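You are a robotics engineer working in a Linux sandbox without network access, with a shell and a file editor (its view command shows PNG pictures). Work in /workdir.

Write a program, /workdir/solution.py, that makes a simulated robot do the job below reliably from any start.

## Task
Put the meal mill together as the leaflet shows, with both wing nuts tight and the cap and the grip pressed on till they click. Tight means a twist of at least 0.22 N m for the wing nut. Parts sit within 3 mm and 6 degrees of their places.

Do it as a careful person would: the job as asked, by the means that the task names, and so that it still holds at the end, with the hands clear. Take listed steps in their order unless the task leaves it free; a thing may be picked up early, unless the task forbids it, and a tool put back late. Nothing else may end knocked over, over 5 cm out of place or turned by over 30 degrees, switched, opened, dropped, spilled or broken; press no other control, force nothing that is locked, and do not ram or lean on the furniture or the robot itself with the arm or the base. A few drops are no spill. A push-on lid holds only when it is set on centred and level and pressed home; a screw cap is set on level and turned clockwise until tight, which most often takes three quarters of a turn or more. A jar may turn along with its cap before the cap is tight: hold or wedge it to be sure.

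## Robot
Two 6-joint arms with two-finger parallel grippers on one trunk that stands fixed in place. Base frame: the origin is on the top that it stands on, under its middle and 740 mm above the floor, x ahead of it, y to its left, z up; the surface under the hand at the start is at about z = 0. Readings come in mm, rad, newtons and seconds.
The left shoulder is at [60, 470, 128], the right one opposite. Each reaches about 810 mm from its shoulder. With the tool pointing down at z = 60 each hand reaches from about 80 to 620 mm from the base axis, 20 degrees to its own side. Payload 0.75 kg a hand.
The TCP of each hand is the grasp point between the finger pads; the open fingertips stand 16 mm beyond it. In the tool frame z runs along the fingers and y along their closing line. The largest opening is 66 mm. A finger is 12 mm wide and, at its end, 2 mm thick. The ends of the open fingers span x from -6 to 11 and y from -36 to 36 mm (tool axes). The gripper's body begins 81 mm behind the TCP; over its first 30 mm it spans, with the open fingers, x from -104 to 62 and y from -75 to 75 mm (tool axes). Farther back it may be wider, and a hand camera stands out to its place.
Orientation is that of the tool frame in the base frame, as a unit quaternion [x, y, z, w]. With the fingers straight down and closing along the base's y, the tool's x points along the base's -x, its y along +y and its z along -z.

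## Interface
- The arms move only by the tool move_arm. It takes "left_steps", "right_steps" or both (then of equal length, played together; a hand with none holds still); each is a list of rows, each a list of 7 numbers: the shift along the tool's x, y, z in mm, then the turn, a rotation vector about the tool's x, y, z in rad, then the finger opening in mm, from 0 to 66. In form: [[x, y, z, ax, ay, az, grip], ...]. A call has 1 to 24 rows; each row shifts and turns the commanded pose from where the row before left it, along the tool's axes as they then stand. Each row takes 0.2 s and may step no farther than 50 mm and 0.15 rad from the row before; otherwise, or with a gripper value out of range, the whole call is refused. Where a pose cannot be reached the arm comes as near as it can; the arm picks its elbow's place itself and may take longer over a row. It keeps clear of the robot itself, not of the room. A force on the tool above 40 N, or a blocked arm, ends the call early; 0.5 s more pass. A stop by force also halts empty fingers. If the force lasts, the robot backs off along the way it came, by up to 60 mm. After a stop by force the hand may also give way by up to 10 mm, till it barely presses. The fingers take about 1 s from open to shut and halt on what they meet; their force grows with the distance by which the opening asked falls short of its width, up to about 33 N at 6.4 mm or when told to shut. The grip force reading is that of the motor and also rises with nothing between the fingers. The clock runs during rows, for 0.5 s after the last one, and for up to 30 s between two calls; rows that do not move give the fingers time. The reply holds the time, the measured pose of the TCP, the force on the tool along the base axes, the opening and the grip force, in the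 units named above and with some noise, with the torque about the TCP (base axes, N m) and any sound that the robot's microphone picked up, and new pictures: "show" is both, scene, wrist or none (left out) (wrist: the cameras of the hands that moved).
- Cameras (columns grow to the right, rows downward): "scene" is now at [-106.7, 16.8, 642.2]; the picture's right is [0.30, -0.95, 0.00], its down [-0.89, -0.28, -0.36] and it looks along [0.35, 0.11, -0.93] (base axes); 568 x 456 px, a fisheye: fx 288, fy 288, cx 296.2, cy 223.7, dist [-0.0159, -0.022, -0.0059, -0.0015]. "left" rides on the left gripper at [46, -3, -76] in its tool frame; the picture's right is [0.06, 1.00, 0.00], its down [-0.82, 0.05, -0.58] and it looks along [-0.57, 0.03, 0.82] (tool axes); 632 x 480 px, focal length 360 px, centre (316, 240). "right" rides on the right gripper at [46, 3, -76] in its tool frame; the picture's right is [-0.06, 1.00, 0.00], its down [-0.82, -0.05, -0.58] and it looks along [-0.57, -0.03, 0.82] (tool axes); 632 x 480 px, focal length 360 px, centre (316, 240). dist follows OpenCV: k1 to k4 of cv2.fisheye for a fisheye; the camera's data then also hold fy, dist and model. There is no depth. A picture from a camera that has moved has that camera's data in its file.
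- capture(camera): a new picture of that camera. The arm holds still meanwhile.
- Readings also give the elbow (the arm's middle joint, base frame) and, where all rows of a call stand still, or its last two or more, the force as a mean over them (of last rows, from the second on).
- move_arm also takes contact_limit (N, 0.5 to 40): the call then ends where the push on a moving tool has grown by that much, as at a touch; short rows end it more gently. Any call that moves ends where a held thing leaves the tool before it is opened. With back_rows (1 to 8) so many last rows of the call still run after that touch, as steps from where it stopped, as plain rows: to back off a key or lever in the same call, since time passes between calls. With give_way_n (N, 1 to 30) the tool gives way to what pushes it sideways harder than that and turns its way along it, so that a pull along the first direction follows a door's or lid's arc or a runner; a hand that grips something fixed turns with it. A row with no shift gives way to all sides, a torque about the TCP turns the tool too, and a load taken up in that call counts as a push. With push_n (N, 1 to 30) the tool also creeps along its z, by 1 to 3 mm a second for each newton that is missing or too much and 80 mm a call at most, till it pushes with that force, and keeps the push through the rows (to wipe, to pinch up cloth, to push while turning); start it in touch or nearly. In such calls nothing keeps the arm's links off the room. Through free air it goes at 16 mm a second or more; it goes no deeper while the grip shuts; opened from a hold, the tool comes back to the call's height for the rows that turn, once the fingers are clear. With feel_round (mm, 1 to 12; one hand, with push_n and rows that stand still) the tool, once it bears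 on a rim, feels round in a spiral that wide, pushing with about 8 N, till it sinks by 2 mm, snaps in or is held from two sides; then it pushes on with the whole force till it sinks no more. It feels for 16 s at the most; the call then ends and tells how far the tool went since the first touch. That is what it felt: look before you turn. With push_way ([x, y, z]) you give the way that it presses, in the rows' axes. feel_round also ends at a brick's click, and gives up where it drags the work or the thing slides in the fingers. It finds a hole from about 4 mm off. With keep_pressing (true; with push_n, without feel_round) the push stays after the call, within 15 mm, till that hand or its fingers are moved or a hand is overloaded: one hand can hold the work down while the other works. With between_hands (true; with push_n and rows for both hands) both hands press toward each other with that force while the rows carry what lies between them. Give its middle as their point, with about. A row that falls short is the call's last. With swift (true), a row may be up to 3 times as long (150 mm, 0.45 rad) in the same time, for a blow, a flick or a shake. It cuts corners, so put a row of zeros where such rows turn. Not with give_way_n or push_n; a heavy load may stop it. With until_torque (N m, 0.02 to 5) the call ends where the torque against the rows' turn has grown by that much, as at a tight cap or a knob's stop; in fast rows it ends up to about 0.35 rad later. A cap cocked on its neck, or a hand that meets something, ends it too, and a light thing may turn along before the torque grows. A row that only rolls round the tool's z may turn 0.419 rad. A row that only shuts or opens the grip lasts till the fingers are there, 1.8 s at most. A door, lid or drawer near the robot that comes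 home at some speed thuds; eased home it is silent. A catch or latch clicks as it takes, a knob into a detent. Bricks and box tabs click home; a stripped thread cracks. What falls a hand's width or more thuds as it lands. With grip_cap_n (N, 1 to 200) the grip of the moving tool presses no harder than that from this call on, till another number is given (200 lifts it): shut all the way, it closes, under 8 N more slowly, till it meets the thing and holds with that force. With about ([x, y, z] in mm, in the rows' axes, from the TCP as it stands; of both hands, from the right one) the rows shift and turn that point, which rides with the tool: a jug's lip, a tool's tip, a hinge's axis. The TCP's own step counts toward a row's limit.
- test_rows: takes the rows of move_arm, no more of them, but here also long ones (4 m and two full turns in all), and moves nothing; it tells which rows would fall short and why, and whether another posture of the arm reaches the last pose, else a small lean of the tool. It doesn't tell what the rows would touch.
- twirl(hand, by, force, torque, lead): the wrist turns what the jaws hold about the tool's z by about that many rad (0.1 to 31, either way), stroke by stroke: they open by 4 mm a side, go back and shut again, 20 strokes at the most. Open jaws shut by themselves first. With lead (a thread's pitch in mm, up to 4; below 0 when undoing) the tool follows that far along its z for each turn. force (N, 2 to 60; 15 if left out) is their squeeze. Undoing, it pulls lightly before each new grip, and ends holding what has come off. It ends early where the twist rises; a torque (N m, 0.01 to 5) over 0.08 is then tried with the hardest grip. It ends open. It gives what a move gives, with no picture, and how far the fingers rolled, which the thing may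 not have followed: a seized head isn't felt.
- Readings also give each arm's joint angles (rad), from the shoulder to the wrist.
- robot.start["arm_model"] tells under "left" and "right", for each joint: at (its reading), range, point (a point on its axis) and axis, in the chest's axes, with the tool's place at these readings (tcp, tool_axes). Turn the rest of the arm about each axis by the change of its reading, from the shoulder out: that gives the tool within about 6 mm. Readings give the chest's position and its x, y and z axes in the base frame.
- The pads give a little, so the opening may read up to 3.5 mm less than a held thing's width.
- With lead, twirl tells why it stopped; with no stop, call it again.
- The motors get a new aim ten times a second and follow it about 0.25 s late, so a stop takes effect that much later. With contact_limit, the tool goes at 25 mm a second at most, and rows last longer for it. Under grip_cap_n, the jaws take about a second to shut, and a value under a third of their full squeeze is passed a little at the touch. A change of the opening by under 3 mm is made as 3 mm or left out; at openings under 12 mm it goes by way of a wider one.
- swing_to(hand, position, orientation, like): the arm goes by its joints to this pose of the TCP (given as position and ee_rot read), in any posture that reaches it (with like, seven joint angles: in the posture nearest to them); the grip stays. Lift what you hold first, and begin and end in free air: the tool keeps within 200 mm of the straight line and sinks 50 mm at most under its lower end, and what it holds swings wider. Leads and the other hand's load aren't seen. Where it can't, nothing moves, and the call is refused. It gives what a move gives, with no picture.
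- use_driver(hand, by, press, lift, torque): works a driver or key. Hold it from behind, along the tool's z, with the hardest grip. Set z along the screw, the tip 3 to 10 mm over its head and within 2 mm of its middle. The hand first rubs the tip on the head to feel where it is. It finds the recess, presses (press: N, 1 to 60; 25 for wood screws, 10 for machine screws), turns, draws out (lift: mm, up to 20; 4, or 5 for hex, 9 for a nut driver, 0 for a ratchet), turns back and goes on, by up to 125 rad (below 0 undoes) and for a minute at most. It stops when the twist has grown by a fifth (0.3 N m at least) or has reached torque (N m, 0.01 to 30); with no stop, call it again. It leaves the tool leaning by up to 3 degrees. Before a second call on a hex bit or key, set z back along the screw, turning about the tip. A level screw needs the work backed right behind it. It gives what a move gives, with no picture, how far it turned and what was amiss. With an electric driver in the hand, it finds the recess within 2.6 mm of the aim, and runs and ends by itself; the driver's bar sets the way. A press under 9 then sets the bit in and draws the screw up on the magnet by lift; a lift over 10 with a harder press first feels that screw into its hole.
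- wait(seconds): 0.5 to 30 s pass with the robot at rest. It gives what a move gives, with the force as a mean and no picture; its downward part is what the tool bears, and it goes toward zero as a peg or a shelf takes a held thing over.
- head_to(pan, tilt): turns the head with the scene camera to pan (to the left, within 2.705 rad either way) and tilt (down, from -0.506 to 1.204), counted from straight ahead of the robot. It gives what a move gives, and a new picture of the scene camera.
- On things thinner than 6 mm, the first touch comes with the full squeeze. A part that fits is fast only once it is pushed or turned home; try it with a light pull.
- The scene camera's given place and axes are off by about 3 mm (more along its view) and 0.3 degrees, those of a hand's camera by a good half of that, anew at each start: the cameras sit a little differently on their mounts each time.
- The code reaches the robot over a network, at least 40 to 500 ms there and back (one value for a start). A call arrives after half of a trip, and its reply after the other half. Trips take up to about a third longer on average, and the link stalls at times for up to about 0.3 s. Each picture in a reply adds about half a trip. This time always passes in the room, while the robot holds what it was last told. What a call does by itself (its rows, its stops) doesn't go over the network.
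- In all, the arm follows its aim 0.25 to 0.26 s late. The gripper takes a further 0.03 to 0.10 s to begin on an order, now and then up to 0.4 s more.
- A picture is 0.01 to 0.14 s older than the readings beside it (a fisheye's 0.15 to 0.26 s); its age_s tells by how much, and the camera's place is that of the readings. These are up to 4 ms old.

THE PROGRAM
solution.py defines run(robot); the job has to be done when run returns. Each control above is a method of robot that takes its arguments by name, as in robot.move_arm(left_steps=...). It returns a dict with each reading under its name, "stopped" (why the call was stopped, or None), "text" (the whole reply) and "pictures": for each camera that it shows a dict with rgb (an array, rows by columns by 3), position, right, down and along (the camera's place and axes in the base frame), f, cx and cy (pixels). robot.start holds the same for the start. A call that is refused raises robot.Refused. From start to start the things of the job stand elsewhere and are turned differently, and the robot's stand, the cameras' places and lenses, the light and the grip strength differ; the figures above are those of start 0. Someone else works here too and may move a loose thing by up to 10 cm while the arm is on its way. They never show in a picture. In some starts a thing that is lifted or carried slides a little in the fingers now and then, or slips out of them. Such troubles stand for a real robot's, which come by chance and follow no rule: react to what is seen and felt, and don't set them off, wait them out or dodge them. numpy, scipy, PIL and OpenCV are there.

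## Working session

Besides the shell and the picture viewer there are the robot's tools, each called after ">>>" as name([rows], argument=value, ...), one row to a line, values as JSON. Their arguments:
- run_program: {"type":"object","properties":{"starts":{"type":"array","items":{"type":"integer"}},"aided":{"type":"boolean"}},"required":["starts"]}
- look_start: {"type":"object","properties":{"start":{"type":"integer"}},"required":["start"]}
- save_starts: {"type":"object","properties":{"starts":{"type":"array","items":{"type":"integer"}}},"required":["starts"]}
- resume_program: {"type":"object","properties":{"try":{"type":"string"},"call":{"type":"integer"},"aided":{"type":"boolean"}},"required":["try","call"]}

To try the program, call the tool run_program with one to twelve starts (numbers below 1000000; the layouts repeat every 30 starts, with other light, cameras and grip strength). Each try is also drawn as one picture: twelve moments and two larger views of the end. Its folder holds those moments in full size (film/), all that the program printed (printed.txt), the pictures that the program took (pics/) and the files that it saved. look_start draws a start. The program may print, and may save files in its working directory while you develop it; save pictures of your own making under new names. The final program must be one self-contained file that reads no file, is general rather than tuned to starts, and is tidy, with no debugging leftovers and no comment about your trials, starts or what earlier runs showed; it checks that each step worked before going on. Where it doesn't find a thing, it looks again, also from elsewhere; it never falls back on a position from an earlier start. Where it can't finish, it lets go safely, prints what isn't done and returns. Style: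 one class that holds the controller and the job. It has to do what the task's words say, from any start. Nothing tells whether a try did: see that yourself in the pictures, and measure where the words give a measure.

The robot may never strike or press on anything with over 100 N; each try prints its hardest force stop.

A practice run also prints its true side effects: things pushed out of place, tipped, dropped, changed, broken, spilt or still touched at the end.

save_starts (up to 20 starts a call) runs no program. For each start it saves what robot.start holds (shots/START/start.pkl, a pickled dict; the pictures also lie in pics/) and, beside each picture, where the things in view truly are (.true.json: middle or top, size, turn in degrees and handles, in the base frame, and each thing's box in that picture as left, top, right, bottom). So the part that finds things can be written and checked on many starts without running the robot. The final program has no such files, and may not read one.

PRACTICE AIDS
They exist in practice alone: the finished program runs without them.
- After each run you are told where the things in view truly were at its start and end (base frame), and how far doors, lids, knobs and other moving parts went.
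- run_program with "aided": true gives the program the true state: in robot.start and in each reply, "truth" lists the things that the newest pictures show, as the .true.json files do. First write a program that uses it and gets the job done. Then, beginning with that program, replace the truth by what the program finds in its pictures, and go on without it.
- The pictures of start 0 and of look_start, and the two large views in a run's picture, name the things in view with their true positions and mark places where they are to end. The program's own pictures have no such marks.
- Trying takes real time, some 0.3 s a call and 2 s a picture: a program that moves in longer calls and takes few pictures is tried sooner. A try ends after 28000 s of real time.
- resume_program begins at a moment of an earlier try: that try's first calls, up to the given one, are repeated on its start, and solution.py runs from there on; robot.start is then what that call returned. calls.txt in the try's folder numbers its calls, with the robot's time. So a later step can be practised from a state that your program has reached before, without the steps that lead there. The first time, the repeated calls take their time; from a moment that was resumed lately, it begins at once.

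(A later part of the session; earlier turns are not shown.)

```bash
cd /workdir && wc -l src/*.py tools/*.py && cat cfg.json && cat solution.py
```

```text
   262 src/a_geo.py
    60 src/b_models.py
   128 src/b_parts.py
   398 src/c_see.py
   318 src/d_job.py
   394 src/e_look.py
   197 src/f_plan.py
   651 src/g_work.py
    37 tools/build.py
    13 tools/cal1.py
    33 tools/cal2.py
    39 tools/cal3.py
    18 tools/cal4.py
    27 tools/cal5.py
    11 tools/cal6.py
    21 tools/cal7.py
     9 tools/calls.py
    11 tools/camerr.py
    14 tools/chk1.py
     9 tools/chk2.py
     6 tools/ck.py
    21 tools/cmp.py
    23 tools/col.py
     9 tools/crop.py
    13 tools/cstat.py
    55 tools/dev.py
   120 tools/devjob.py
    17 tools/df.py
    32 tools/df2.py
    15 tools/df3.py
    25 tools/df4.py
    29 tools/dimfit.py
     7 tools/ed.py
    19 tools/find_test.py
    19 tools/fing.py
    14 tools/fmap.py
    16 tools/fric.py
    13 tools/fric2.py
     7 tools/fshow.py
    34 tools/harness.py
    14 tools/hist.py
    17 tools/insp_test.py
    12 tools/ishow.py
    34 tools/kfit.py
    13 tools/kin_test.py
     7 tools/leads.py
    28 tools/mill0.py
    32 tools/mill1.py
    12 tools/mill2.py
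     5 tools/mill3.py
    24 tools/mill4.py
    16 tools/mont.py
    13 tools/nut.py
    35 tools/parts0.py
    47 tools/parts1.py
    39 tools/plan_test.py
    10 tools/ramp.py
    18 tools/ramp2.py
     7 tools/rep.py
    12 tools/show.py
    21 tools/sight_test.py
    20 tools/stiff.py
     8 tools/t1.py
    11 tools/tab.py
     4 tools/v1.py
  3603 total
{"go_on":1}
import sys,os
os.environ["OMP_NUM_THREADS"]=os.environ["OPENBLAS_NUM_THREADS"]="1"
sys.path[:0]=['/workdir','/workdir/tools']
from devjob import *
class Dev(Logged,Assembler): pass
def run(robot):
    cfg=json.load(open('/workdir/cfg.json'));first=0
    if cfg.get('raw'): return exec(open('/workdir/'+cfg['raw']).read(),{**globals(),'robot':robot})
    if cfg.get('restore'): a=Dev.__new__(Dev);a.robot=robot
    else: a=Dev(robot)
    a.setup()
    try:
        if cfg.get('restore'):
            a.restore(glob.glob('/workdir/runs/%s*'%cfg['restore'])[0]+'/ck_%s.pkl'%cfg.get('ck',cfg['first']));first=cfg['first']
        else:
            a.tag='prepare';a.prepare();a.check_truth();a.checkpoint('found');a.tag='room';a.make_room()
        if cfg.get('pre'): exec(open('/workdir/'+cfg['pre']).read(),{**globals(),'a':a})
        for i,st in list(enumerate(STAGES))[first:cfg.get('last',99)]:
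            if i in cfg.get('skip',()): continue
            a.checkpoint(i);a.tag=st.name;a.say('STAGE',i,st.name)
            try: a.fit_part(st)
            except Exception as e:
                import traceback;a.say('FAILED',i,st.name,e if type(e) is RuntimeError else 'CRASH '+traceback.format_exc()[-1200:])
                if not (cfg.get('go_on') and sum(t.seated for t in a.things)>i+1): break
        else:
            a.checkpoint(cfg.get('last',99))
            if 'last' not in cfg:
                a.tag='square';a.say('STAGE square');a.square_crank();a.say('ALL DONE')
        if cfg.get('post'): exec(open('/workdir/'+cfg['post']).read(),{**globals(),'a':a})
        a.clear_hands()
    except Exception:
        import traceback;a.say('CRASH',traceback.format_exc()[-1200:])
    finally:
        a.checkpoint('end')
```

```bash
cd /workdir && cat src/a_geo.py src/b_parts.py
```

```text
"""Puts the meal mill together with two arms, by sight and by touch.

Lengths are in mm and angles in rad. A pose is a 4x4 frame in the robot's base frame.
The parts are known as meshes, which are fitted to the edges in the pictures. The arms
are calibrated on the mill's body, so all planning is done in true poses.
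"""
from collections import Counter
from contextlib import suppress
from itertools import islice, product
from types import SimpleNamespace as Record

import cv2
import numpy as np
from numpy import pi, radians
from numpy.linalg import inv, norm
from scipy.ndimage import percentile_filter
from scipy.optimize import least_squares
from scipy.sparse.csgraph import dijkstra
from scipy.spatial import ConvexHull, cKDTree
from scipy.spatial.transform import Rotation

# ---------------------------------------------------------------------------- frames


def spin(axis, angle):
    """The frame, or stack of frames, turned about axis 0, 1 or 2."""
    angle = np.asarray(angle, float)
    out = np.tile(np.eye(4), angle.shape + (1, 1))
    a, b = (axis + 1) % 3, (axis + 2) % 3
    out[..., a, a] = out[..., b, b] = np.cos(angle)
    out[..., b, a], out[..., a, b] = np.sin(angle), -np.sin(angle)
    return out


def rx(angle):
    return spin(0, angle)


def ry(angle):
    return spin(1, angle)


def rz(angle):
    return spin(2, angle)


def shift(x=0.0, y=0.0, z=0.0):
    """The frame, or stack of frames, shifted by x, y and z."""
    offset = np.stack(np.broadcast_arrays(x, y, z), -1)
    out = np.tile(np.eye(4), offset.shape[:-1] + (1, 1))
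    out[..., :3, 3] = offset
    return out


def nudge(step):
    """The frame for a shift and a rotation vector."""
    out = shift(*step[:3])
    out[:3, :3] = Rotation.from_rotvec(step[3:]).as_matrix()
    return out


def step_of(pose):
    """The shift and the rotation vector of a frame or of a stack of frames."""
    turn = Rotation.from_matrix(pose[..., :3, :3]).as_rotvec()
    return np.concatenate([pose[..., :3, 3], turn], -1)


def placed(pose, points):
    return np.asarray(points, float) @ pose[:3, :3].T + pose[:3, 3]


def heading_of(pose):
    """The direction of a frame's x axis, seen from above."""
    return np.arctan2(pose[1, 0], pose[0, 0])


def unit(vectors):
    return vectors / (norm(vectors, axis=-1, keepdims=True) + 1e-12)


def box_corners(points):
    return np.array(list(product(*zip(points.min(0), points.max(0)))))


def between(first, last, count):
    """Poses in even steps along the straight way; the last is included, the first is not."""
    step = step_of(inv(first) @ last)
    return np.array([first @ nudge(step * (i + 1) / count) for i in range(count)])


def pointing(yaw, pitch):
    """The tool's axes with the fingers down, leant towards the heading yaw by pitch."""
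    return rz(yaw) @ ry(pi - np.asarray(pitch))


# ------------------------------------------------------------------------------ arms

SIDE = {'left': -1.0, 'right': 1.0}
OTHER = {'left': 'right', 'right': 'left'}
SHOULDER = {hand: np.array([60.0, -470.0 * side, 128.0]) for hand, side in SIDE.items()}
UPPER_ARM, ELBOW_BEND, FOREARM, HAND_LENGTH = 305.88, 0.19595, 300.0, 199.75
JOINT_LOW = np.array([-2.9, -1.7, 0.5, -2.95, 0.3, -2.95])
JOINT_HIGH = np.array([2.9, 1.16, 2.95, 2.95, 2.13, 2.95])
JOINT_SPARE = 0.06
JOINT_STIFFNESS = np.array([240.0, 240.0, 230.0, 120.0, 120.0, 12.0])
JOINT_FRICTION = np.array([4.0, 9.0, 7.0, 3.0, 3.0, 5.0]) * 1e-3
JOINT_LEVER = np.array([450.0, 450.0, 350.0, 200.0, 200.0, 130.0])
FULL_OPENING = 66.0


def links(hand, joints):
    """The frames of the elbow, the wrist and the tool."""
    side, q = SIDE[hand], np.moveaxis(np.asarray(joints, float), -1, 0)
    elbow = shift(*SHOULDER[hand]) @ rz(side * q[0]) @ ry(q[1] + ELBOW_BEND) @ shift(z=UPPER_ARM)
    wrist = elbow @ ry(q[2] - ELBOW_BEND - pi / 2) @ shift(x=FOREARM)
    tool = wrist @ rx(side * q[3]) @ ry(q[4]) @ rx(side * q[5]) @ ry(pi / 2) @ shift(z=HAND_LENGTH)
    return elbow, wrist, tool


def forward(hand, joints):
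    return links(hand, joints)[2]


def backward(hand, pose):
    """The joints for a tool pose or a stack of them; NaN where it is too far."""
    side = SIDE[hand]
    x, y, z = np.moveaxis(pose[..., :3, 3] - pose[..., :3, 2] * HAND_LENGTH - SHOULDER[hand], -1, 0)
    heading, span = np.arctan2(y, x), np.sqrt(x * x + y * y + z * z)
    with np.errstate(invalid='ignore'):
        inner = np.arccos((UPPER_ARM**2 + span**2 - FOREARM**2) / (2 * UPPER_ARM * span))
        elbow = np.arccos((UPPER_ARM**2 + FOREARM**2 - span**2) / (2 * UPPER_ARM * FOREARM))
    lift, bend = np.arctan2(np.hypot(x, y), z) - inner - ELBOW_BEND, pi - elbow + ELBOW_BEND
    m = ry(pi / 2 - lift - bend) @ rz(-heading) @ pose @ ry(-pi / 2)
    return np.stack([side * heading, lift, bend, side * np.arctan2(m[..., 1, 0], -m[..., 2, 0]),
                     np.arccos(np.clip(m[..., 0, 0], -1, 1)),
                     side * np.arctan2(m[..., 0, 1], m[..., 0, 2])], -1)


def bending(hand, joints, point, force):
    """How far the joints give under a force at a point of the hand."""
    held = placed(inv(forward(hand, joints)), point)
    moved = forward(hand, joints + 1e-4 * np.eye(6)) @ np.append(held, 1)
    return (moved[:, :3] - point) @ force / 0.1 / JOINT_STIFFNESS


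def joint_room(joints):
    """How far the joints are from their nearest limit; negative where there is no solution."""
    return np.nan_to_num(np.minimum(joints - JOINT_LOW, JOINT_HIGH - joints).min(-1), nan=-1.0)


def reading_pose(reply, hand):
    pose = shift(*reply[hand + '_position'])
    pose[:3, :3] = Rotation.from_quat(reply[hand + '_ee_rot']).as_matrix()
    return pose


# ---------------------------------------------------------------------------- meshes
# A loft is a stack of closed rings of points, an array of rings by points by 3.


def circle(radius, z, count=24):
    angle = np.arange(count) * 2 * pi / count
    radius *= 1 + (pi / count) ** 2 / 3
    return np.c_[radius * np.cos(angle), radius * np.sin(angle), np.full(count, float(z))]


def square(width, z, count=24):
    ring = circle(1.0, z, count)
    ring[:, :2] *= width / 2 / abs(ring[:, :2]).max(1, keepdims=True)
    return ring


def lathe(*profile, count=24):
    """A turned shape, from (radius, z) pairs or ready rings, going out, up and in again."""
    return np.array([circle(*ring, count) if len(ring) == 2 else ring for ring in profile])


def capped(*rings):
    ends = [np.broadcast_to(ring.mean(0), ring.shape) for ring in (rings[0], rings[-1])]
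    return np.array([ends[0], *rings, ends[1]])


def rectangle(x0, x1, y0, y1, z):
    return np.array([(x0, y0, z), (x1, y0, z), (x1, y1, z), (x0, y1, z)], float)


def prism(corners, z0, z1):
    return capped(*(np.c_[corners, np.full(len(corners), float(z))] for z in (z0, z1)))


def box(x0, x1, y0, y1, z0, z1):
    return capped(rectangle(x0, x1, y0, y1, z0), rectangle(x0, x1, y0, y1, z1))


def octagon(x0, x1, y0, y1, z, cut):
    return np.array([(x0 + cut, y0, z), (x1 - cut, y0, z), (x1, y0 + cut, z), (x1, y1 - cut, z),
                     (x1 - cut, y1, z), (x0 + cut, y1, z), (x0, y1 - cut, z), (x0, y0 + cut, z)], float)


def soft_box(x0, x1, y0, y1, z0, z1, cut):
    """A box with rounded edges."""
    return capped(*(octagon(x0 + inset, x1 - inset, y0 + inset, y1 - inset, z, cut - 0.6 * inset)
                    for inset, z in ((cut, z0), (0, z0 + cut), (0, z1 - cut), (cut, z1))))


def mouth(ring, x=0.0, y=0.0):
    """The rim of a hole in an upward face."""
    top = ring + (x, y, 0.01)
    return np.array([top - (0, 0, 0.2), top, np.broadcast_to(top.mean(0), top.shape)])


def both_ways(*lofts):
    return [placed(rz(angle), loft) for loft in lofts for angle in (0, pi)]


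def solid(*lofts):
    """The mesh of some lofts: corners, triangles, and edges with their two faces' normals."""
    corners, triangles, edges, normals, start = [], [], [], [], 0
    for loft in lofts:
        index = start + np.arange(loft[..., 0].size).reshape(loft.shape[:2])
        beside, next_point = np.roll(index, -1, 1), np.roll(loft, -1, 1)
        faces = unit(np.cross(next_point[1:] - loft[:-1], loft[1:] - next_point[:-1]))
        triangles += [np.dstack([index[:-1], beside[:-1], beside[1:]]),
                      np.dstack([index[:-1], beside[1:], index[1:]])]
        edges += [np.dstack([index[:-1], index[1:]]), np.dstack([index[1:-1], beside[1:-1]])]
        normals += [np.stack([np.roll(faces, 1, 1), faces], 2), np.stack([faces[:-1], faces[1:]], 2)]
        if np.allclose(loft[0], loft[-1]):
            edges.append(np.c_[index[0], beside[0]])
            normals.append(np.stack([faces[-1], faces[0]], 1))
        corners.append(loft.reshape(-1, 3))
        start += index.size
    corners = np.concatenate(corners)
    triangles = np.concatenate([t.reshape(-1, 3) for t in triangles])
    edges = np.concatenate([e.reshape(-1, 2) for e in edges])
    normals = np.concatenate([n.reshape(-1, 2, 3) for n in normals])
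    a, b, c = corners[triangles.T]
    flatness = (normals[:, 0] * normals[:, 1]).sum(1)
    keep = ((norm(corners[edges[:, 0]] - corners[edges[:, 1]], axis=1) > 1e-6)
            & (flatness < 0.99999) & (norm(normals, axis=2).min(1) > 0.5))
    return Record(corners=corners, triangles=triangles[norm(np.cross(b - a, c - a), axis=1) > 1e-6],
                  edges=edges[keep], normals=normals[keep], sharp=flatness[keep] < 0.65)


def joined(things):
    """Some things as one, with the pose of the first."""
    parts = [(inv(things[0].pose) @ thing.pose, thing.kind.mesh) for thing in things]
    starts = np.cumsum([0] + [len(mesh.corners) for _, mesh in parts])
    columns = zip(*((placed(pose, mesh.corners), mesh.triangles + start, mesh.edges + start,
                     mesh.normals @ pose[:3, :3].T, mesh.sharp) for (pose, mesh), start in zip(parts, starts)))
    mesh = Record(**dict(zip(('corners', 'triangles', 'edges', 'normals', 'sharp'), map(np.concatenate, columns))))
    return Record(kind=Record(mesh=mesh, paint=None, colour=None), pose=things[0].pose)


def cloud_of(mesh, spacing=4.0):
    """Points spread evenly over a mesh."""
    points = []
    for triangle in mesh.corners[mesh.triangles]:
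        count = int(norm(triangle - triangle[[1, 2, 0]], axis=1).max() / spacing) + 1
        u, v = np.array(np.triu_indices(count + 1)) / count
        points.append(np.c_[u, v - u, 1 - v] @ triangle)
    points = np.concatenate(points)
    return points[np.unique(np.round(points / spacing), axis=0, return_index=True)[1]]


# ------------------------------------------------------------------------- the parts
# Each has its origin in the middle of its bottom. Ears, lugs and wings lie along y.

ROUND = 24
PITCHES = (0, -12, 12, -24, 24, -33, 33, -40, 40, -44, 46, 50, 54)
STEEP_PITCHES = (*PITCHES, -50, -60, 62, -72, 72, -84, 84)


def pinches(width, spots, depth, pitches=PITCHES, headings=(0,), cost=0.0, axes=np.eye(4)):
    """Grips that close on a spot of a part, depth behind the fingertips. The first spot is best."""
    return [Record(width=width, cost=cost + 0.3 * rank + abs(pitch) / 100,
                   pose=shift(*spot) @ axes @ pointing(radians(heading), radians(pitch)) @ shift(-3, 0, depth - 16))
            for rank, spot in enumerate(spots) for heading in headings for pitch in pitches]


def round_pinches(width, z, depth=5, headings=(0,)):
    """Grips across a turned part; those off its axis are for when it lies on its side."""
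    return [*pinches(width, [(0, 0, z)], depth, STEEP_PITCHES, headings),
            *(grip for x in (-2.5, 2.5) for grip in pinches(width, [(x, 0, z)], depth, (-43, -40, 47, 50), headings))]


def kind_of(colour, lofts, order=ROUND, tilts=(0,), grips=(), painted=None):
    """A kind of thing. It looks the same at order turns, and can rest at these tilts about y.

    Those that are pairs also give a roll about its own axis; nothing is set down like that.
    """
    mesh = solid(*lofts)
    middle = (mesh.corners.min(0) + mesh.corners.max(0)) / 2
    rests = [ry(tilt) @ rz(roll) @ shift(*-middle) for tilt, roll in radians([np.r_[t, 0][:2] for t in tilts])]
    radius = norm(mesh.corners - middle, axis=1).max()
    cloud = cloud_of(mesh, 3.0 if len(grips) or len(lofts) > 9 and radius < 200 else 6.0 if radius < 90 else 12.0)
    for grip in grips:
        seen = placed(inv(grip.pose), cloud)
        grip.run_up = max(55.0, 40 - seen[(abs(seen[:, :2]) < (35, grip.width / 2 + 25)).all(1), 2].min())
    return Record(colour=colour, mesh=mesh, paint=solid(*lofts[:painted]), cloud=cloud, middle=middle,
                  radius=radius, order=order,
                  rests=[shift(z=-placed(rest, mesh.corners)[:, 2].min()) @ rest for rest in rests],
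                  grips=[g for g in grips if gap(placed(inv(g.pose), cloud), BODY_PLANES) > 8])


def tray_ring(inset, z):
    return octagon(inset - 28.6, 28.6 - inset, inset - 27, 59.4 - inset, z, 2.2)


POST = 74.0
CRANK_ARM = 110.0
LEG = np.array([(-49.6, 33.6), (-41.6, 30.6), (49.6, 30.6), (49.6, 49.6), (-49.6, 49.6)])
WING = placed(rz(pi / 2) @ rx(pi / 2),
              prism([(7.5, 2), (12, 3), (19, 12), (19, 20), (12.3, 21), (7.5, 13)], -2, 2))
PANELS = list(product(range(6, 200, 88), range(-204, 200, 102)))
WALL_PINCHES = [Record(width=2.0, cost=0.1 + abs(pitch) / 100 + abs(abs(side) - 30) / 200,
                       pose=rz(radians(side)) @ shift(48.5, 0, 47) @ ry(radians(24))
                       @ pointing(way * pi / 2, radians(pitch)) @ shift(-3, 0, -8))
                for side in (-45, -30, -15, 0, 15, 30, 45) for way in (-1, 1) for pitch in (-20, 0, 20, 35)]

KINDS = {
    'mill': kind_of('red', [
        box(-73.8, 58.8, -83.6, 83.6, 0.4, 8), box(-49.6, 49.6, -49.6, 49.6, 46.8, 73.4),
        box(40, 49.6, -31, 31, 8, 46.8), prism(LEG, 8, 46.8)[:-1], prism(LEG[::-1] * (1, -1), 8, 46.8)[:-1],
        lathe((37, 73.4), (37, 95.2), (29.1, 95.2), (29.1, 80.1), (23.6, 80.1), (23.6, 74.2), (4.6, 74.2),
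              (4.6, 74.1), count=32),
        *(lathe((5, 8), (5, 8.6), (0, 9.5), count=12) + (x, y, 0) for x in (-57.9, 43.7) for y in (-69.6, 69.6)),
        *both_ways(soft_box(-12.4, 12.4, 46, 86.1, 49.2, 72.4, 1.6), mouth(rectangle(28.8, 36.7, -6, 6, 95.2)),
                   lathe((3.85, 73), (3.85, 206.1), (2.9, 207.9), (0, 207.9), count=16) + (0, POST, 0))], 1),
    'pan': kind_of('dark', [
        soft_box(-5.5, 5.5, -59.2, -26.5, 8.3, 31.4, 1.4),
        capped(tray_ring(0, 0), tray_ring(0, 33.6), tray_ring(0.4, 33.6), tray_ring(0.4, 1.2))], 1,
        grips=[*pinches(11, [(0, -50, 22), (0, -46, 22)], 10, (0, -8, 8, -15, 15, -20, 20, -25, 25, -35, 35, 45), (90, 270)),
               *pinches(58, [(0, 10, 24), (0, -12, 24), (0, 35, 24)], 8, PITCHES, (90, 270), 0.5),
               *pinches(1.2, [(0, 59, 27)], 8, PITCHES, (0, 180), 1.0)], painted=1),
    'shaft': kind_of('steel', [
        lathe((0, 0), (2.8, 0), (4, 2), (4, 22), (8, 22), (8, 27.5), square(10, 27.5), square(10, 91),
              (5, 96.6), (5, 166), square(7.1, 166), square(7.1, 178.2), (2.9, 184), (2.9, 193.2), (1.5, 196),
              (0, 196))], 4, (91.2,),
        pinches(10, [(0, 0, 135), (0, 0, 110)], 12, STEEP_PITCHES, (0, 22, 45, 68))),
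    'cone burr': kind_of('dark', [
        lathe(square(10.3, 0), (20.7, 0), (17.75, 17), (12.35, 34), square(10.3, 34), square(10.3, 0))], 4, (0, 104, 180),
        pinches(37, [(0, 0, 13), (0, 0, 19)], 8, STEEP_PITCHES, range(0, 90, 15))),
    'worm': kind_of('gold', [
        lathe(square(10.4, 0), (11.1, 0), (11.1, 32), square(10.4, 32), square(10.4, 0))], 4, (0, 90),
        pinches(23, [(0, 0, 19)], 8, STEEP_PITCHES, range(0, 90, 15))),
    'ring burr': kind_of('dark', [
        lathe((23.3, 0), (28.75, 0), (28.75, 28), (23.3, 28), (23.3, 0), count=32),
        *both_ways(box(-4.5, 4.5, 28.4, 35.6, 8, 17.7))], 2, (0,),
        pinches(58, [(0, 0, 20), (0, 0, 16)], 8, STEEP_PITCHES, range(45, 136, 9))),
    'hopper': kind_of('steel', [
        lathe((31, 0), (32.6, 0), (32.6, 14.5), (57.8, 66), (55.5, 66), (29.9, 13.4), (23.3, 13), (23.3, 10), (31, 10),
              (31, 0), count=32),
        *both_ways(box(-12.8, 12.8, 56.5, 87.6, 60.2, 66), mouth(circle(5.05, 66), 0, POST))], 2,
        grips=WALL_PINCHES, painted=1),
    'spacer': kind_of('dark', [lathe((4.8, 0), (8.8, 0), (8.8, 20), (5.0, 20), (4.8, 0))], ROUND, (0, 90),
                      round_pinches(18, 12, 6)),
    'bridge': kind_of('red', [
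        box(-14, 14, -90, 90, 0, 10), mouth(circle(8.1, 10)), *both_ways(mouth(circle(4.8, 10), 0, POST))], 2,
        grips=[*pinches(28, [(0, 0, 5), (0, 20, 5), (0, -20, 5)], 4, PITCHES[:9], (90,)),
               *pinches(28, [(0, 0, 8), (0, 35, 8), (0, -35, 8)], 3, PITCHES[:9], (90,), 0.6)]),
    'bush': kind_of('gold', [
        lathe((5.1, 0), (7.8, 0), (7.8, 10), (12, 10), (12, 22), (5.1, 22), (5.1, 0))], ROUND, (0, 90, 180),
        [*round_pinches(24, 16.5, 4), *pinches(24, [(0, 0, 14)], 4, (-140, -130, 130, 140))]),
    'wing nut': kind_of('gold', [lathe((4.3, 0), (8, 0), (8, 11), (4.3, 11), (4.3, 0)), *both_ways(WING)], 2,
                        (0, 90, (90, 18), (90, -18)),
                        [*round_pinches(38, 16),
                         *pinches(37, [(0, 0, 16)], 7, (-84, -72, -60, 62, 72, 84), (-18, 18), 1.5),
                         *pinches(11, [(-4, 0, 5.5)], 4, PITCHES[:9], (90, 270), 1.0, ry(-pi / 2))]),
    'setting ring': kind_of('gold', [lathe((5.1, 0), (16.2, 0), (16.2, 13.5), (5.1, 13.5), (5.1, 0))], ROUND, (0, 90),
                            round_pinches(32, 9)),
    'crank': kind_of('dark', [
        lathe((0, 0), (11.9, 0), (11.9, 13.7), square(7.1, 13.7), square(7.1, 0)),
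        box(10, CRANK_ARM - 9, -7, 7, 5.1, 12.4),
        lathe((0, 0), (10.8, 0), (10.8, 13.7), (0, 13.7)) + (CRANK_ARM, 0, 0),
        lathe((3.9, 13.7), (3.9, 42), (2.5, 44.8), (0, 44.8), count=16) + (CRANK_ARM, 0, 0)], 1,
        grips=pinches(14, [(30, 0, 9), (45, 0, 9), (65, 0, 9)], 5, PITCHES[:9], (0, 180)), painted=3),
    'grip': kind_of('wood', [
        lathe((0, 1), (4.2, 1), (4.2, 0), (13, 0), (13.1, 34), (15.5, 46), (13, 55.8), (6.5, 59.7), (0, 59.7))],
        ROUND, (0, 87), [*pinches(26, [(0, 0, 26)], 8, STEEP_PITCHES), *pinches(31, [(0, 0, 45)], 10)]),
    'cap': kind_of('dark', [lathe((0, 1), (3.2, 1), (3.2, 0), (9.7, 0), (9.7, 15.7), (5.8, 19.8), (0, 19.8))], ROUND,
                   (0, 90, 180), [*round_pinches(20, 10, 6), *pinches(20, [(0, 0, 9)], 5, (-140, -130, 130, 140))]),
    'block': kind_of('brown', [box(-35, 35, -55, 55, 0, 26)], 2),
    'board': kind_of('brown', [box(-50, 50, -50, 50, 0, 12),
                               *(box(x - 3, x + 3, y - 3, y + 3, 12, 20) for x in (-26, 26) for y in (-26, 26))], 4),
    'rest': kind_of('brown', [box(-6, 6, -39, 39, 0, 12), *both_ways(box(-28, 28, 39, 51, 0, 12))], 2),
    'tin': kind_of('gold', [lathe((66, 0), (66, 150)), lathe((66, 150), (66, 176), (0, 176))], painted=1),
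    'leaflet': kind_of('red', [placed(shift(-75) @ ry(-pi / 3), loft) for loft in (
        *(mouth(rectangle(x + 12, x + 36, y + 34, y + 68, 0.1)) for x, y in PANELS), box(0, 303, -209, 209, -3, 0),
        *(mouth(rectangle(x, x + 88, y, y + 102, 0)) for x, y in PANELS))], 1, painted=len(PANELS)),
}
```

```bash
cd /workdir && cat src/c_see.py
```

```text
# -------------------------------------------------------------------------- pictures


def camera_pose(picture):
    pose = shift(*picture['position'])
    pose[:3, :3] = Rotation.from_matrix(np.c_[picture['right'], picture['down'], picture['along']]).as_matrix()
    return pose


def project(view, points):
    """The pixels of points that are given in the camera's frame."""
    if view.dist is None:
        return points[..., :2] / points[..., 2:] * view.focal + view.centre
    angle = np.arctan2(norm(points[..., :2], axis=-1, keepdims=True), points[..., 2:])
    radius = angle * np.polyval([*view.dist[::-1], 1], angle**2)
    return unit(points[..., :2]) * radius * view.focal + view.centre


def pixels_of(view, points):
    return project(view, placed(inv(view.pose), points))


def ground(view, pixels, z=0.0):
    """Where the rays through some pixels meet the level z."""
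    flat = (np.asarray(pixels, float) - view.centre) / view.focal
    if view.dist is not None:
        angle = radius = norm(flat, axis=-1, keepdims=True)
        for _ in range(8):
            angle = np.minimum(radius / np.polyval([*view.dist[::-1], 1], angle**2), 1.5)
        flat = unit(flat) * np.tan(angle)
    rays = np.concatenate([flat, np.ones_like(flat[..., :1])], -1) @ view.pose[:3, :3].T
    return view.pose[:3, 3] + rays * (z - view.pose[2, 3]) / np.minimum(rays[..., 2:], -1e-6)


def in_picture(view, pixels, border=4):
    size = np.array(view.image.shape[1::-1])
    return ((pixels >= border) & (pixels < size - border - 1)).all(-1)


def facing(mesh, pose):
    """The triangles that face the camera, of a mesh posed in the camera's frame."""
    triangles = placed(pose, mesh.corners)[mesh.triangles]
    a, b, c = triangles.transpose(1, 0, 2)
    return triangles[((np.cross(b - a, c - a) * a).sum(1) < 0) & (triangles[..., 2].min(1) > 1)]


def hidden(points, triangles):
    """Which points lie behind any of the triangles, both in the camera's frame."""
    out = np.zeros(len(points), bool)
    if not len(points):
        return out
    spots, flat = points[:, :2] / points[:, 2:], triangles[..., :2] / triangles[..., 2:]
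    near = ((flat.max(1) > spots.min(0)) & (flat.min(1) < spots.max(0))).all(1)
    flat, depths = flat[near], triangles[near, :, 2]
    low, high, x, y = flat.min(1), flat.max(1), spots[:, :1], spots[:, 1:]
    i, j = np.nonzero((x > low[:, 0]) & (x < high[:, 0]) & (y > low[:, 1]) & (y < high[:, 1]))
    d = flat[j] - spots[i, None]
    share = d[:, [1, 2, 0], 0] * d[:, [2, 0, 1], 1] - d[:, [1, 2, 0], 1] * d[:, [2, 0, 1], 0]
    share /= share.sum(1, keepdims=True) - 1e-18
    depth = 1 / ((share / depths[j]).sum(1) + 1e-12)
    out[i[(share.min(1) >= 0) & (depth < points[i, 2] - 0.7)]] = True
    return out


def outline(view, mesh, pose, screens=(), spacing=3.0):
    """Points along the edges that a camera sees of a mesh, with their pixels and normals."""
    seen = inv(view.pose) @ pose
    starts, ends = placed(seen, mesh.corners)[mesh.edges.T]
    front = (mesh.normals @ seen[:3, :3].T * starts[:, None]).sum(2) < 0
    shown = (front[:, 0] != front[:, 1]) | (mesh.sharp & front.all(1))
    edge = np.nonzero(shown & (starts[:, 2] > 5) & (ends[:, 2] > 5))[0]
    lengths = norm(project(view, starts[edge]) - project(view, ends[edge]), axis=1).clip(1e-6, 900)
    marks = np.arange(spacing / 2, lengths.sum(), spacing)
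    which = np.searchsorted(lengths.cumsum(), marks)
    edge, share = edge[which], 1 - (lengths.cumsum()[which] - marks) / lengths[which]
    points = starts[edge] + (ends - starts)[edge] * share[:, None]
    bare = ~hidden(points, facing(mesh, seen))
    keep = np.nonzero(bare & in_picture(view, project(view, points)))[0]
    if screens:
        keep = keep[~hidden(points[keep], np.concatenate(screens))]
    edge, share, points = edge[keep], share[keep], points[keep]
    pixels = project(view, points)
    along = unit(project(view, points + 0.1 * unit(ends - starts)[edge]) - pixels)
    return Record(points=placed(inv(seen), points), pixels=pixels, edge=edge, share=share,
                  outward=unit(mesh.normals[edge].sum(1)), normals=along[:, ::-1] * (-1, 1), shown=len(keep) / max(1, bare.sum()))


def find_edges(view, line, reach):
    """For each point of an outline the likeliest edge across it, and that edge's weight."""
    steps = np.arange(-reach - 1, reach + 1.01, 0.5)
    across = line.pixels[:, None] + steps[:, None] * line.normals[:, None]
    along = (line.normals[:, ::-1] * (1, -1))[:, None]
    colours = sum(cv2.remap(view.image, (across + k * along).astype(np.float32), None, cv2.INTER_LINEAR,
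                            borderMode=cv2.BORDER_REPLICATE) for k in (-1.5, 0, 1.5)) / 3
    slope = 100 * norm(colours[:, 2:] - colours[:, :-2], axis=2) / (colours[:, 1:-1].mean(2) + 40)
    before, here, after, steps = slope[:, :-2], slope[:, 1:-1], slope[:, 2:], steps[2:-2]
    merit = (here >= before) * (here > after) * np.sqrt(here) * np.exp(-0.5 * (steps / (0.6 * reach)) ** 2)
    best = np.arange(len(merit)), merit.argmax(1)
    curve = np.minimum(before[best] - 2 * here[best] + after[best], -1e-6)
    offset = np.clip(steps[best[1]] + 0.25 * (before[best] - after[best]) / curve, -reach, reach)
    weight = np.clip((here[best] - 2.5) / 8, 0, 1) * (merit[best] > 0)
    return line.pixels + offset[:, None] * line.normals, weight


def loose(item, sigma, pivot=None, anchor=None):
    """Lets refine move a thing or a view away from anchor: sigma holds for the axes of the frame pivot."""
    pivot = shift(*item.pose[:3, 3]) if pivot is None else pivot
    rest = inv(pivot) @ (item.pose if anchor is None else anchor)
    return Record(item=item, pivot=pivot, rest=rest, step=step_of(inv(pivot) @ item.pose @ inv(rest)),
                  sigma=np.maximum(sigma, 1e-6))


def refine(views, things, freedoms, reaches=(6, 4, 3, 2, 2), screens=(), focus=None, search=0):
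    """Moves the loose things and views till the things' outlines lie on the pictures' edges.

    Edges near the point focus count most. With search, each outline is first sought as a
    whole within so many pixels. Each thing is left with its count of outline points and
    the share of them that fit.
    """
    prior = np.concatenate([free.sigma for free in freedoms]) ** -2.0
    for whole, reach in [(True, search)] * (search > 0) + [(False, reach) for reach in reaches]:
        matches = []
        for view in views:
            faces = [(t, facing(t.kind.mesh, inv(view.pose) @ t.pose)) for t in (*things, *screens)]
            for thing in things:
                covers = [f for t, f in faces if t is not thing]
                line = outline(view, thing.kind.mesh, thing.pose, [*view.screens, *covers],
                               max(3.0, 1.4 * scale_at(view, thing.pose[:3, 3])))
                if whole:
                    offset, score = best_shift(view, thing.kind, thing.pose, reach, covers)
                    matches.append((view, thing, line, line.pixels + offset, np.full(len(line.pixels), score)))
                elif len(line.points):
                    matches.append((view, thing, line, *find_edges(view, line, reach)))
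        scale = max(0.5, reach / 4)
        for _ in range(3):
            for thing in things:
                thing.count = thing.hits = 0
            normal, pull = np.diag(prior), prior * np.concatenate([free.step for free in freedoms])
            for view, thing, line, goal, weight in matches:
                world = placed(thing.pose, line.points)
                miss = ((pixels_of(view, world + np.r_[np.zeros((1, 3)), 0.01 * np.eye(3)][:, None]) - goal)
                        * line.normals).sum(2)
                miss, slope = miss[0], (miss[1:] - miss[0]).T / 0.01
                jacobian = np.zeros((len(miss), len(freedoms), 6))
                for i, free in enumerate(freedoms):
                    if free.item is thing or free.item is view:
                        push = slope @ free.pivot[:3, :3] * (1 if free.item is thing else -1)
                        lever = placed(inv(free.pivot), world) - free.step[:3]
                        jacobian[:, i] = np.c_[push, np.cross(lever, push)]
                jacobian = jacobian.reshape(len(miss), len(prior))
                trust = weight / (1 + (miss / scale) ** 2) ** 2 / (3 * scale**2)
                if focus is not None:
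                    trust /= 1 + (norm(world - focus, axis=1) / 60) ** 2
                # Blur makes a thing look a little thicker or thinner, which tells nothing of its place.
                swell = (slope * (line.outward @ thing.pose[:3, :3].T)).sum(1)
                weighted = trust[:, None] * (jacobian - np.outer(swell, (trust * swell) @ jacobian)
                                             / (trust @ swell**2 + 0.12**-2))
                normal += weighted.T @ jacobian
                pull += weighted.T @ miss
                thing.count += len(miss)
                thing.hits += weight[abs(miss) < 0.9].sum()
            for free, change in zip(freedoms, np.linalg.solve(normal, pull).reshape(-1, 6)):
                free.step = free.step - change
                free.item.pose = free.pivot @ nudge(free.step) @ free.rest
    for thing in things:
        thing.fit = thing.hits / max(thing.count, 20)


WAYS_IN = (((6, 4, 3, 2), 0), ((20, 14, 10, 7, 5, 3, 2), 0), ((7, 5, 3, 2), 22))


def improve(views, thing, sigma, pivot, hops, screens=()):
    """Refits a thing from each of some hops away, to get it off edges that are not its own.

    A hop is a step in the frame pivot, or an angle about the thing's own axis.
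    """
    first, best = thing.pose, Record(merit=-np.inf)
    for number, hop in enumerate([None] * len(WAYS_IN) + hops):
        if hop is None:
            thing.pose = first
        else:
            thing.pose = pivot @ nudge(hop) @ inv(pivot) @ best.pose if np.ndim(hop) else best.pose @ rz(hop)
        reaches, search = WAYS_IN[number] if hop is None else ((9, 5, 3, 2), 0)
        refine(views, [thing], [loose(thing, sigma, pivot, first)], reaches, screens, search=search)
        count = count if number else thing.count
        moved = placed(thing.pose, thing.kind.mesh.corners) - placed(first, thing.kind.mesh.corners)
        merit = 2 * thing.hits / (thing.count + count + 20) - 0.002 * norm(moved, axis=1).mean()
        if merit > best.merit + 0.01:
            best = Record(merit=merit, pose=thing.pose, fit=thing.fit)
    thing.pose, thing.fit = best.pose, best.fit


def hops_for(kind, *steps):
    """Hops both ways along (axis, size) steps, and turns for a kind that is not round."""
    turns = [] if kind.order == ROUND else np.array([13, 8, 4]) / max(kind.radius, 30)
    return [sign * hop for hop in (*(np.eye(6)[axis] * size for axis, size in steps), *turns) for sign in (1, -1)]


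def edge_map(image):
    """For each pixel the direction of its edge, as a vector of twice the angle."""
    gx, gy = (cv2.Sobel(image, cv2.CV_32F, *way) / 8 for way in ((1, 0), (0, 1)))
    xx, xy, yy = (gx * gx).sum(2), (gx * gy).sum(2), (gy * gy).sum(2)
    strength = np.clip((100 * np.sqrt(xx + yy) / (image.mean(2) + 40) - 2.5) / 10, 0, 1)
    weight = strength / (np.hypot(xx - yy, 2 * xy) + 1e-6)
    return cv2.GaussianBlur(np.dstack([(xx - yy) * weight, 2 * xy * weight]), (0, 0), 0.8)


def silhouette(view, triangles):
    """The mask that some triangles, in the camera's frame, cover in the picture."""
    mask = np.zeros(view.image.shape[:2], np.uint8)
    for corners in np.round(project(view, triangles).clip(-2000, 2000) * 16).astype(np.int32):
        cv2.fillConvexPoly(mask, corners, 1, shift=4)
    return mask


def best_shift(view, kind, pose, reach, covers=()):
    """The shift in pixels at which a thing at this pose matches the picture best, and how well.

    The match counts the edges and, for a kind that has a colour, how that fills it.
    """
    line = outline(view, kind.mesh, pose, [*view.screens, *covers], spacing=2.0)
    if len(line.pixels) < 12:
        return np.zeros(2), 0.0
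    spots = np.round(line.pixels).astype(int)
    low, size = spots.min(0) - 4, np.ptp(spots, axis=0) + 9
    nx, ny = line.normals.T
    pattern = np.zeros((size[1], size[0], 3), np.float32)
    np.add.at(pattern, tuple((spots - low).T[::-1]), np.c_[nx * nx - ny * ny, 2 * nx * ny, 0 * nx] / len(nx))

    def window(layer, grow):
        return cv2.warpAffine(layer, np.c_[np.eye(2), grow - low], tuple(map(int, size + 2 * grow)))

    layers = np.dstack([window(view.edges, reach), window(view.colours.get(kind.colour, view.clear), reach)])
    if kind.colour:
        mask, clear = window(silhouette(view, facing(kind.paint, inv(view.pose) @ pose)), 0), window(view.clear, 0)
        inside = cv2.erode(mask, np.ones((3, 3))) * clear
        around = (cv2.dilate(mask, np.ones((7, 7))) - mask) * clear
        pattern[..., 2] = inside / (inside.sum() + 1) - around / (around.sum() + 1)
        pattern *= np.float32([0.62, 0.62, 0.38])
    scores = cv2.matchTemplate(layers, pattern, cv2.TM_CCORR)
    y, x = np.unravel_index(scores.argmax(), scores.shape)
    return np.array([x - reach, y - reach], float), max(0.0, scores[y, x]) * min(1.0, line.shown / 0.6) ** 0.5


def above(values, limit, softness=0.08):
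    return np.clip((values - limit) / softness + 0.5, 0, 1)


def colour_maps(image, clear, table):
    """How well each pixel matches each of the things' colours, judged against the table's."""
    colour = (image + 3) / (table + 3)
    value = colour.max(2)
    coarse = cv2.resize(np.where(clear > 0, value, 1), None, fx=0.1, fy=0.1, interpolation=cv2.INTER_AREA)
    value /= cv2.resize(percentile_filter(coarse, 70, 21).clip(0.6, 1.5), value.shape[::-1])
    green, blue = colour[..., 1] / colour[..., 0], colour[..., 2] / colour[..., 1]
    grey = above(green + 0.35 * (0.38 - value).clip(0), 0.87) * above(blue, 0.82)
    warm = above(green, 0.56) * above(0.9, green)
    maps = {'dark': grey * above(0.58, value, 0.25), 'steel': grey * above(0.86, value, 0.2),
            'gold': above(green, 0.56) * above(0.6, blue, 0.14), 'red': above(0.56, green),
            'wood': warm * above(blue, 0.54) * above(0.84, blue) * above(value, 0.58, 0.2),
            'brown': warm * above(blue, 0.66) * above(0.8, value, 0.2)}
    return {name: (match * clear).astype(np.float32) for name, match in maps.items()}


def scale_at(view, point):
    """Pixels per mm."""
    return view.focal / norm(point - view.pose[:3, 3])


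def middle_of(thing):
    return placed(thing.pose, thing.kind.middle)


def match(views, kind, pose, reach=0):
    """How well a thing at this pose suits the views, from 0 to about 1."""
    return np.mean([best_shift(view, kind, pose, reach)[1] for view in views])


def agreement(view, mesh, pose):
    """How much of a mesh's outline at this pose the picture bears out, less how much it does not."""
    line = outline(view, mesh, pose, view.screens, 2.0)
    (nx, ny), (x, y) = line.normals.T, np.round(line.pixels).astype(int).T
    return ((view.edges[y, x] * np.c_[nx * nx - ny * ny, 2 * nx * ny]).sum(1).clip(-0.1, 0.35) - 0.03).sum()


def best_turn(views, thing):
    """Turns a thing about its own axis to where its lugs, ears or corners suit the views best."""
    kind = thing.kind
    poses = thing.pose @ rz(np.arange(0, 2 * pi / kind.order, min(0.1, 2.0 / kind.radius)))
    thing.pose = max(poses, key=lambda pose: sum(agreement(view, kind.mesh, pose) for view in views))


def locate(views, thing, starts, reach, sigma, level=True, keep=2, slack=0.0):
    """Tries a thing near each of the start poses and leaves it where it suits the views best.

    From a start it may shift by reach mm: on its level, or else across the first view.
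    The other views may be out by about slack mm; they are returned as they then stand.
    """
    view, kind, trials = views[0], thing.kind, []
    for pose in starts:
        middle = placed(pose, kind.middle)
        scale = scale_at(view, middle)
        offset, score = best_shift(view, kind, pose, int(reach * scale))
        moved = (ground(view, pixels_of(view, middle) + offset, middle[2]) - middle if level
                 else view.pose[:3, :2] @ offset / scale)
        trials.append((score, shift(*moved) @ pose))
    results, axes = [], []
    for _, pose in sorted(trials, key=lambda trial: -trial[0]):
        alike = [axis @ pose[:3, 2] for axis in axes if abs(axis[2] - pose[2, 2]) < 0.5]
        if sum(same > 0 for same in alike) >= keep or len(alike) > keep:
            continue
        thing.pose, seen = pose, [view, *(Record(**vars(other)) for other in views[1:])]
        axes.append(pose[:3, 2])
        eased = [loose(other, (slack, slack, slack, 0, 0, 0)) for other in seen[1:] if slack]
        refine(seen, [thing], [loose(thing, sigma, shift(*middle_of(thing))), *eased], (6, 4, 3, 2),
               search=int(4 * slack * scale))
        strain = sum(norm(free.step) ** 2 for free in eased) / (30 * slack**2 + 1e-9)
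        results.append((np.sqrt(match(seen, kind, thing.pose) * thing.fit) / (1 + strain), thing.fit, thing.pose, seen))
    thing.score, thing.fit, thing.pose, seen = max(results, key=lambda result: result[0])
    return seen


def resting_poses(kind, x, y, z=0.0, step=20, rests=None):
    """The ways that a thing can rest with its middle over a spot, in turns of step degrees."""
    poses = []
    for rest in rests or kind.rests:
        span = 360 // kind.order if abs(rest[2, 2]) > 0.9 else 360
        poses += [shift(x, y, z) @ rz(radians(yaw)) @ rest for yaw in range(0, span, step)]
    return poses


def leaning_poses(thing, rises=(6, 12, 20)):
    """A thing's pose, and those in which it leans on something with one side."""
    middle, corners, poses = shift(*middle_of(thing)), thing.kind.mesh.corners, [thing.pose]
    for rise, heading in product(rises, radians(np.arange(0, 360, 45))):
        pose = middle @ rz(heading) @ ry(rise / (2 * thing.kind.radius)) @ rz(-heading) @ inv(middle) @ thing.pose
        poses.append(shift(z=placed(thing.pose, corners)[:, 2].min() - placed(pose, corners)[:, 2].min()) @ pose)
    return poses


CELL = 3.0


def sample(view, layer, points):
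    """The values of a layer of the picture at a grid of points; 0 outside of it."""
    seen = placed(inv(view.pose), points)
    return cv2.remap(layer, project(view, seen).astype(np.float32), None, cv2.INTER_LINEAR) * (seen[..., 2] > 1)


def cover(view, thing, level=-1.0):
    """Where a thing, or what it has above a level, shows in a picture, with a small margin."""
    triangles = facing(thing.kind.mesh, inv(view.pose) @ thing.pose)
    triangles = triangles[placed(view.pose, triangles)[..., 2].max(1) > level]
    return cv2.dilate(silhouette(view, triangles), np.ones((7, 7))) > 0


def explain(view, thing):
    """Takes a known thing's edges and its colour out of a picture."""
    view.edges[cover(view, thing, 10)] = 0
    whole = cover(view, thing)
    for colour in ('dark', 'steel') if thing.kind.colour in ('dark', 'steel') else (thing.kind.colour,):
        view.colours[colour][whole] = 0


def colour_vote(views, colour, points):
    """For a grid of points, the share of the views that show a colour there."""
    total, weights = 0.0, 0.1
    for view in views:
        rays = view.pose[:3, 3] - points
        weight = (unit(rays)[..., 2] - 0.4).clip(0, 1) * (400 / norm(rays, axis=-1)) ** 2
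        total = total + weight * sample(view, view.colours[colour] * view.open, points)
        weights = weights + weight * sample(view, view.open, points)
    return (total / weights).astype(np.float32)


def footprint(kind, pose):
    """A pattern of cells around a thing's middle: what it covers from above, less a band around that."""
    half = int(kind.radius / CELL) + 4
    mask = np.zeros((2 * half + 1,) * 2, np.uint8)
    corners = (placed(pose, kind.mesh.corners) - placed(pose, kind.middle))[:, 1::-1] / CELL + half
    for triangle in np.round(corners * 16).astype(np.int32)[kind.mesh.triangles]:
        cv2.fillConvexPoly(mask, triangle, 1, shift=4)
    band = cv2.dilate(mask, np.ones((7, 7))) - cv2.dilate(mask, np.ones((3, 3)))
    return (mask / mask.sum() - 0.7 * band / band.sum()).astype(np.float32)


def likely_spots(kind, votes, cells, count):
    """The points at which a kind's footprint, as it could rest, suits any of the votes best."""
    best = np.max([cv2.filter2D(vote, -1, footprint(kind, pose), borderType=cv2.BORDER_CONSTANT)
                   for pose in resting_poses(kind, 0, 0, step=15) for vote in votes], axis=0)
    found = []
    while len(found) < count and best.max() > 0.12:
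        at = np.unravel_index(best.argmax(), best.shape)
        found.append(np.append(cells[at], placed(kind.rests[0], kind.middle)[2]))
        best[norm(cells - cells[at], axis=-1) < 12 + kind.radius / 2] = 0
    return found
```

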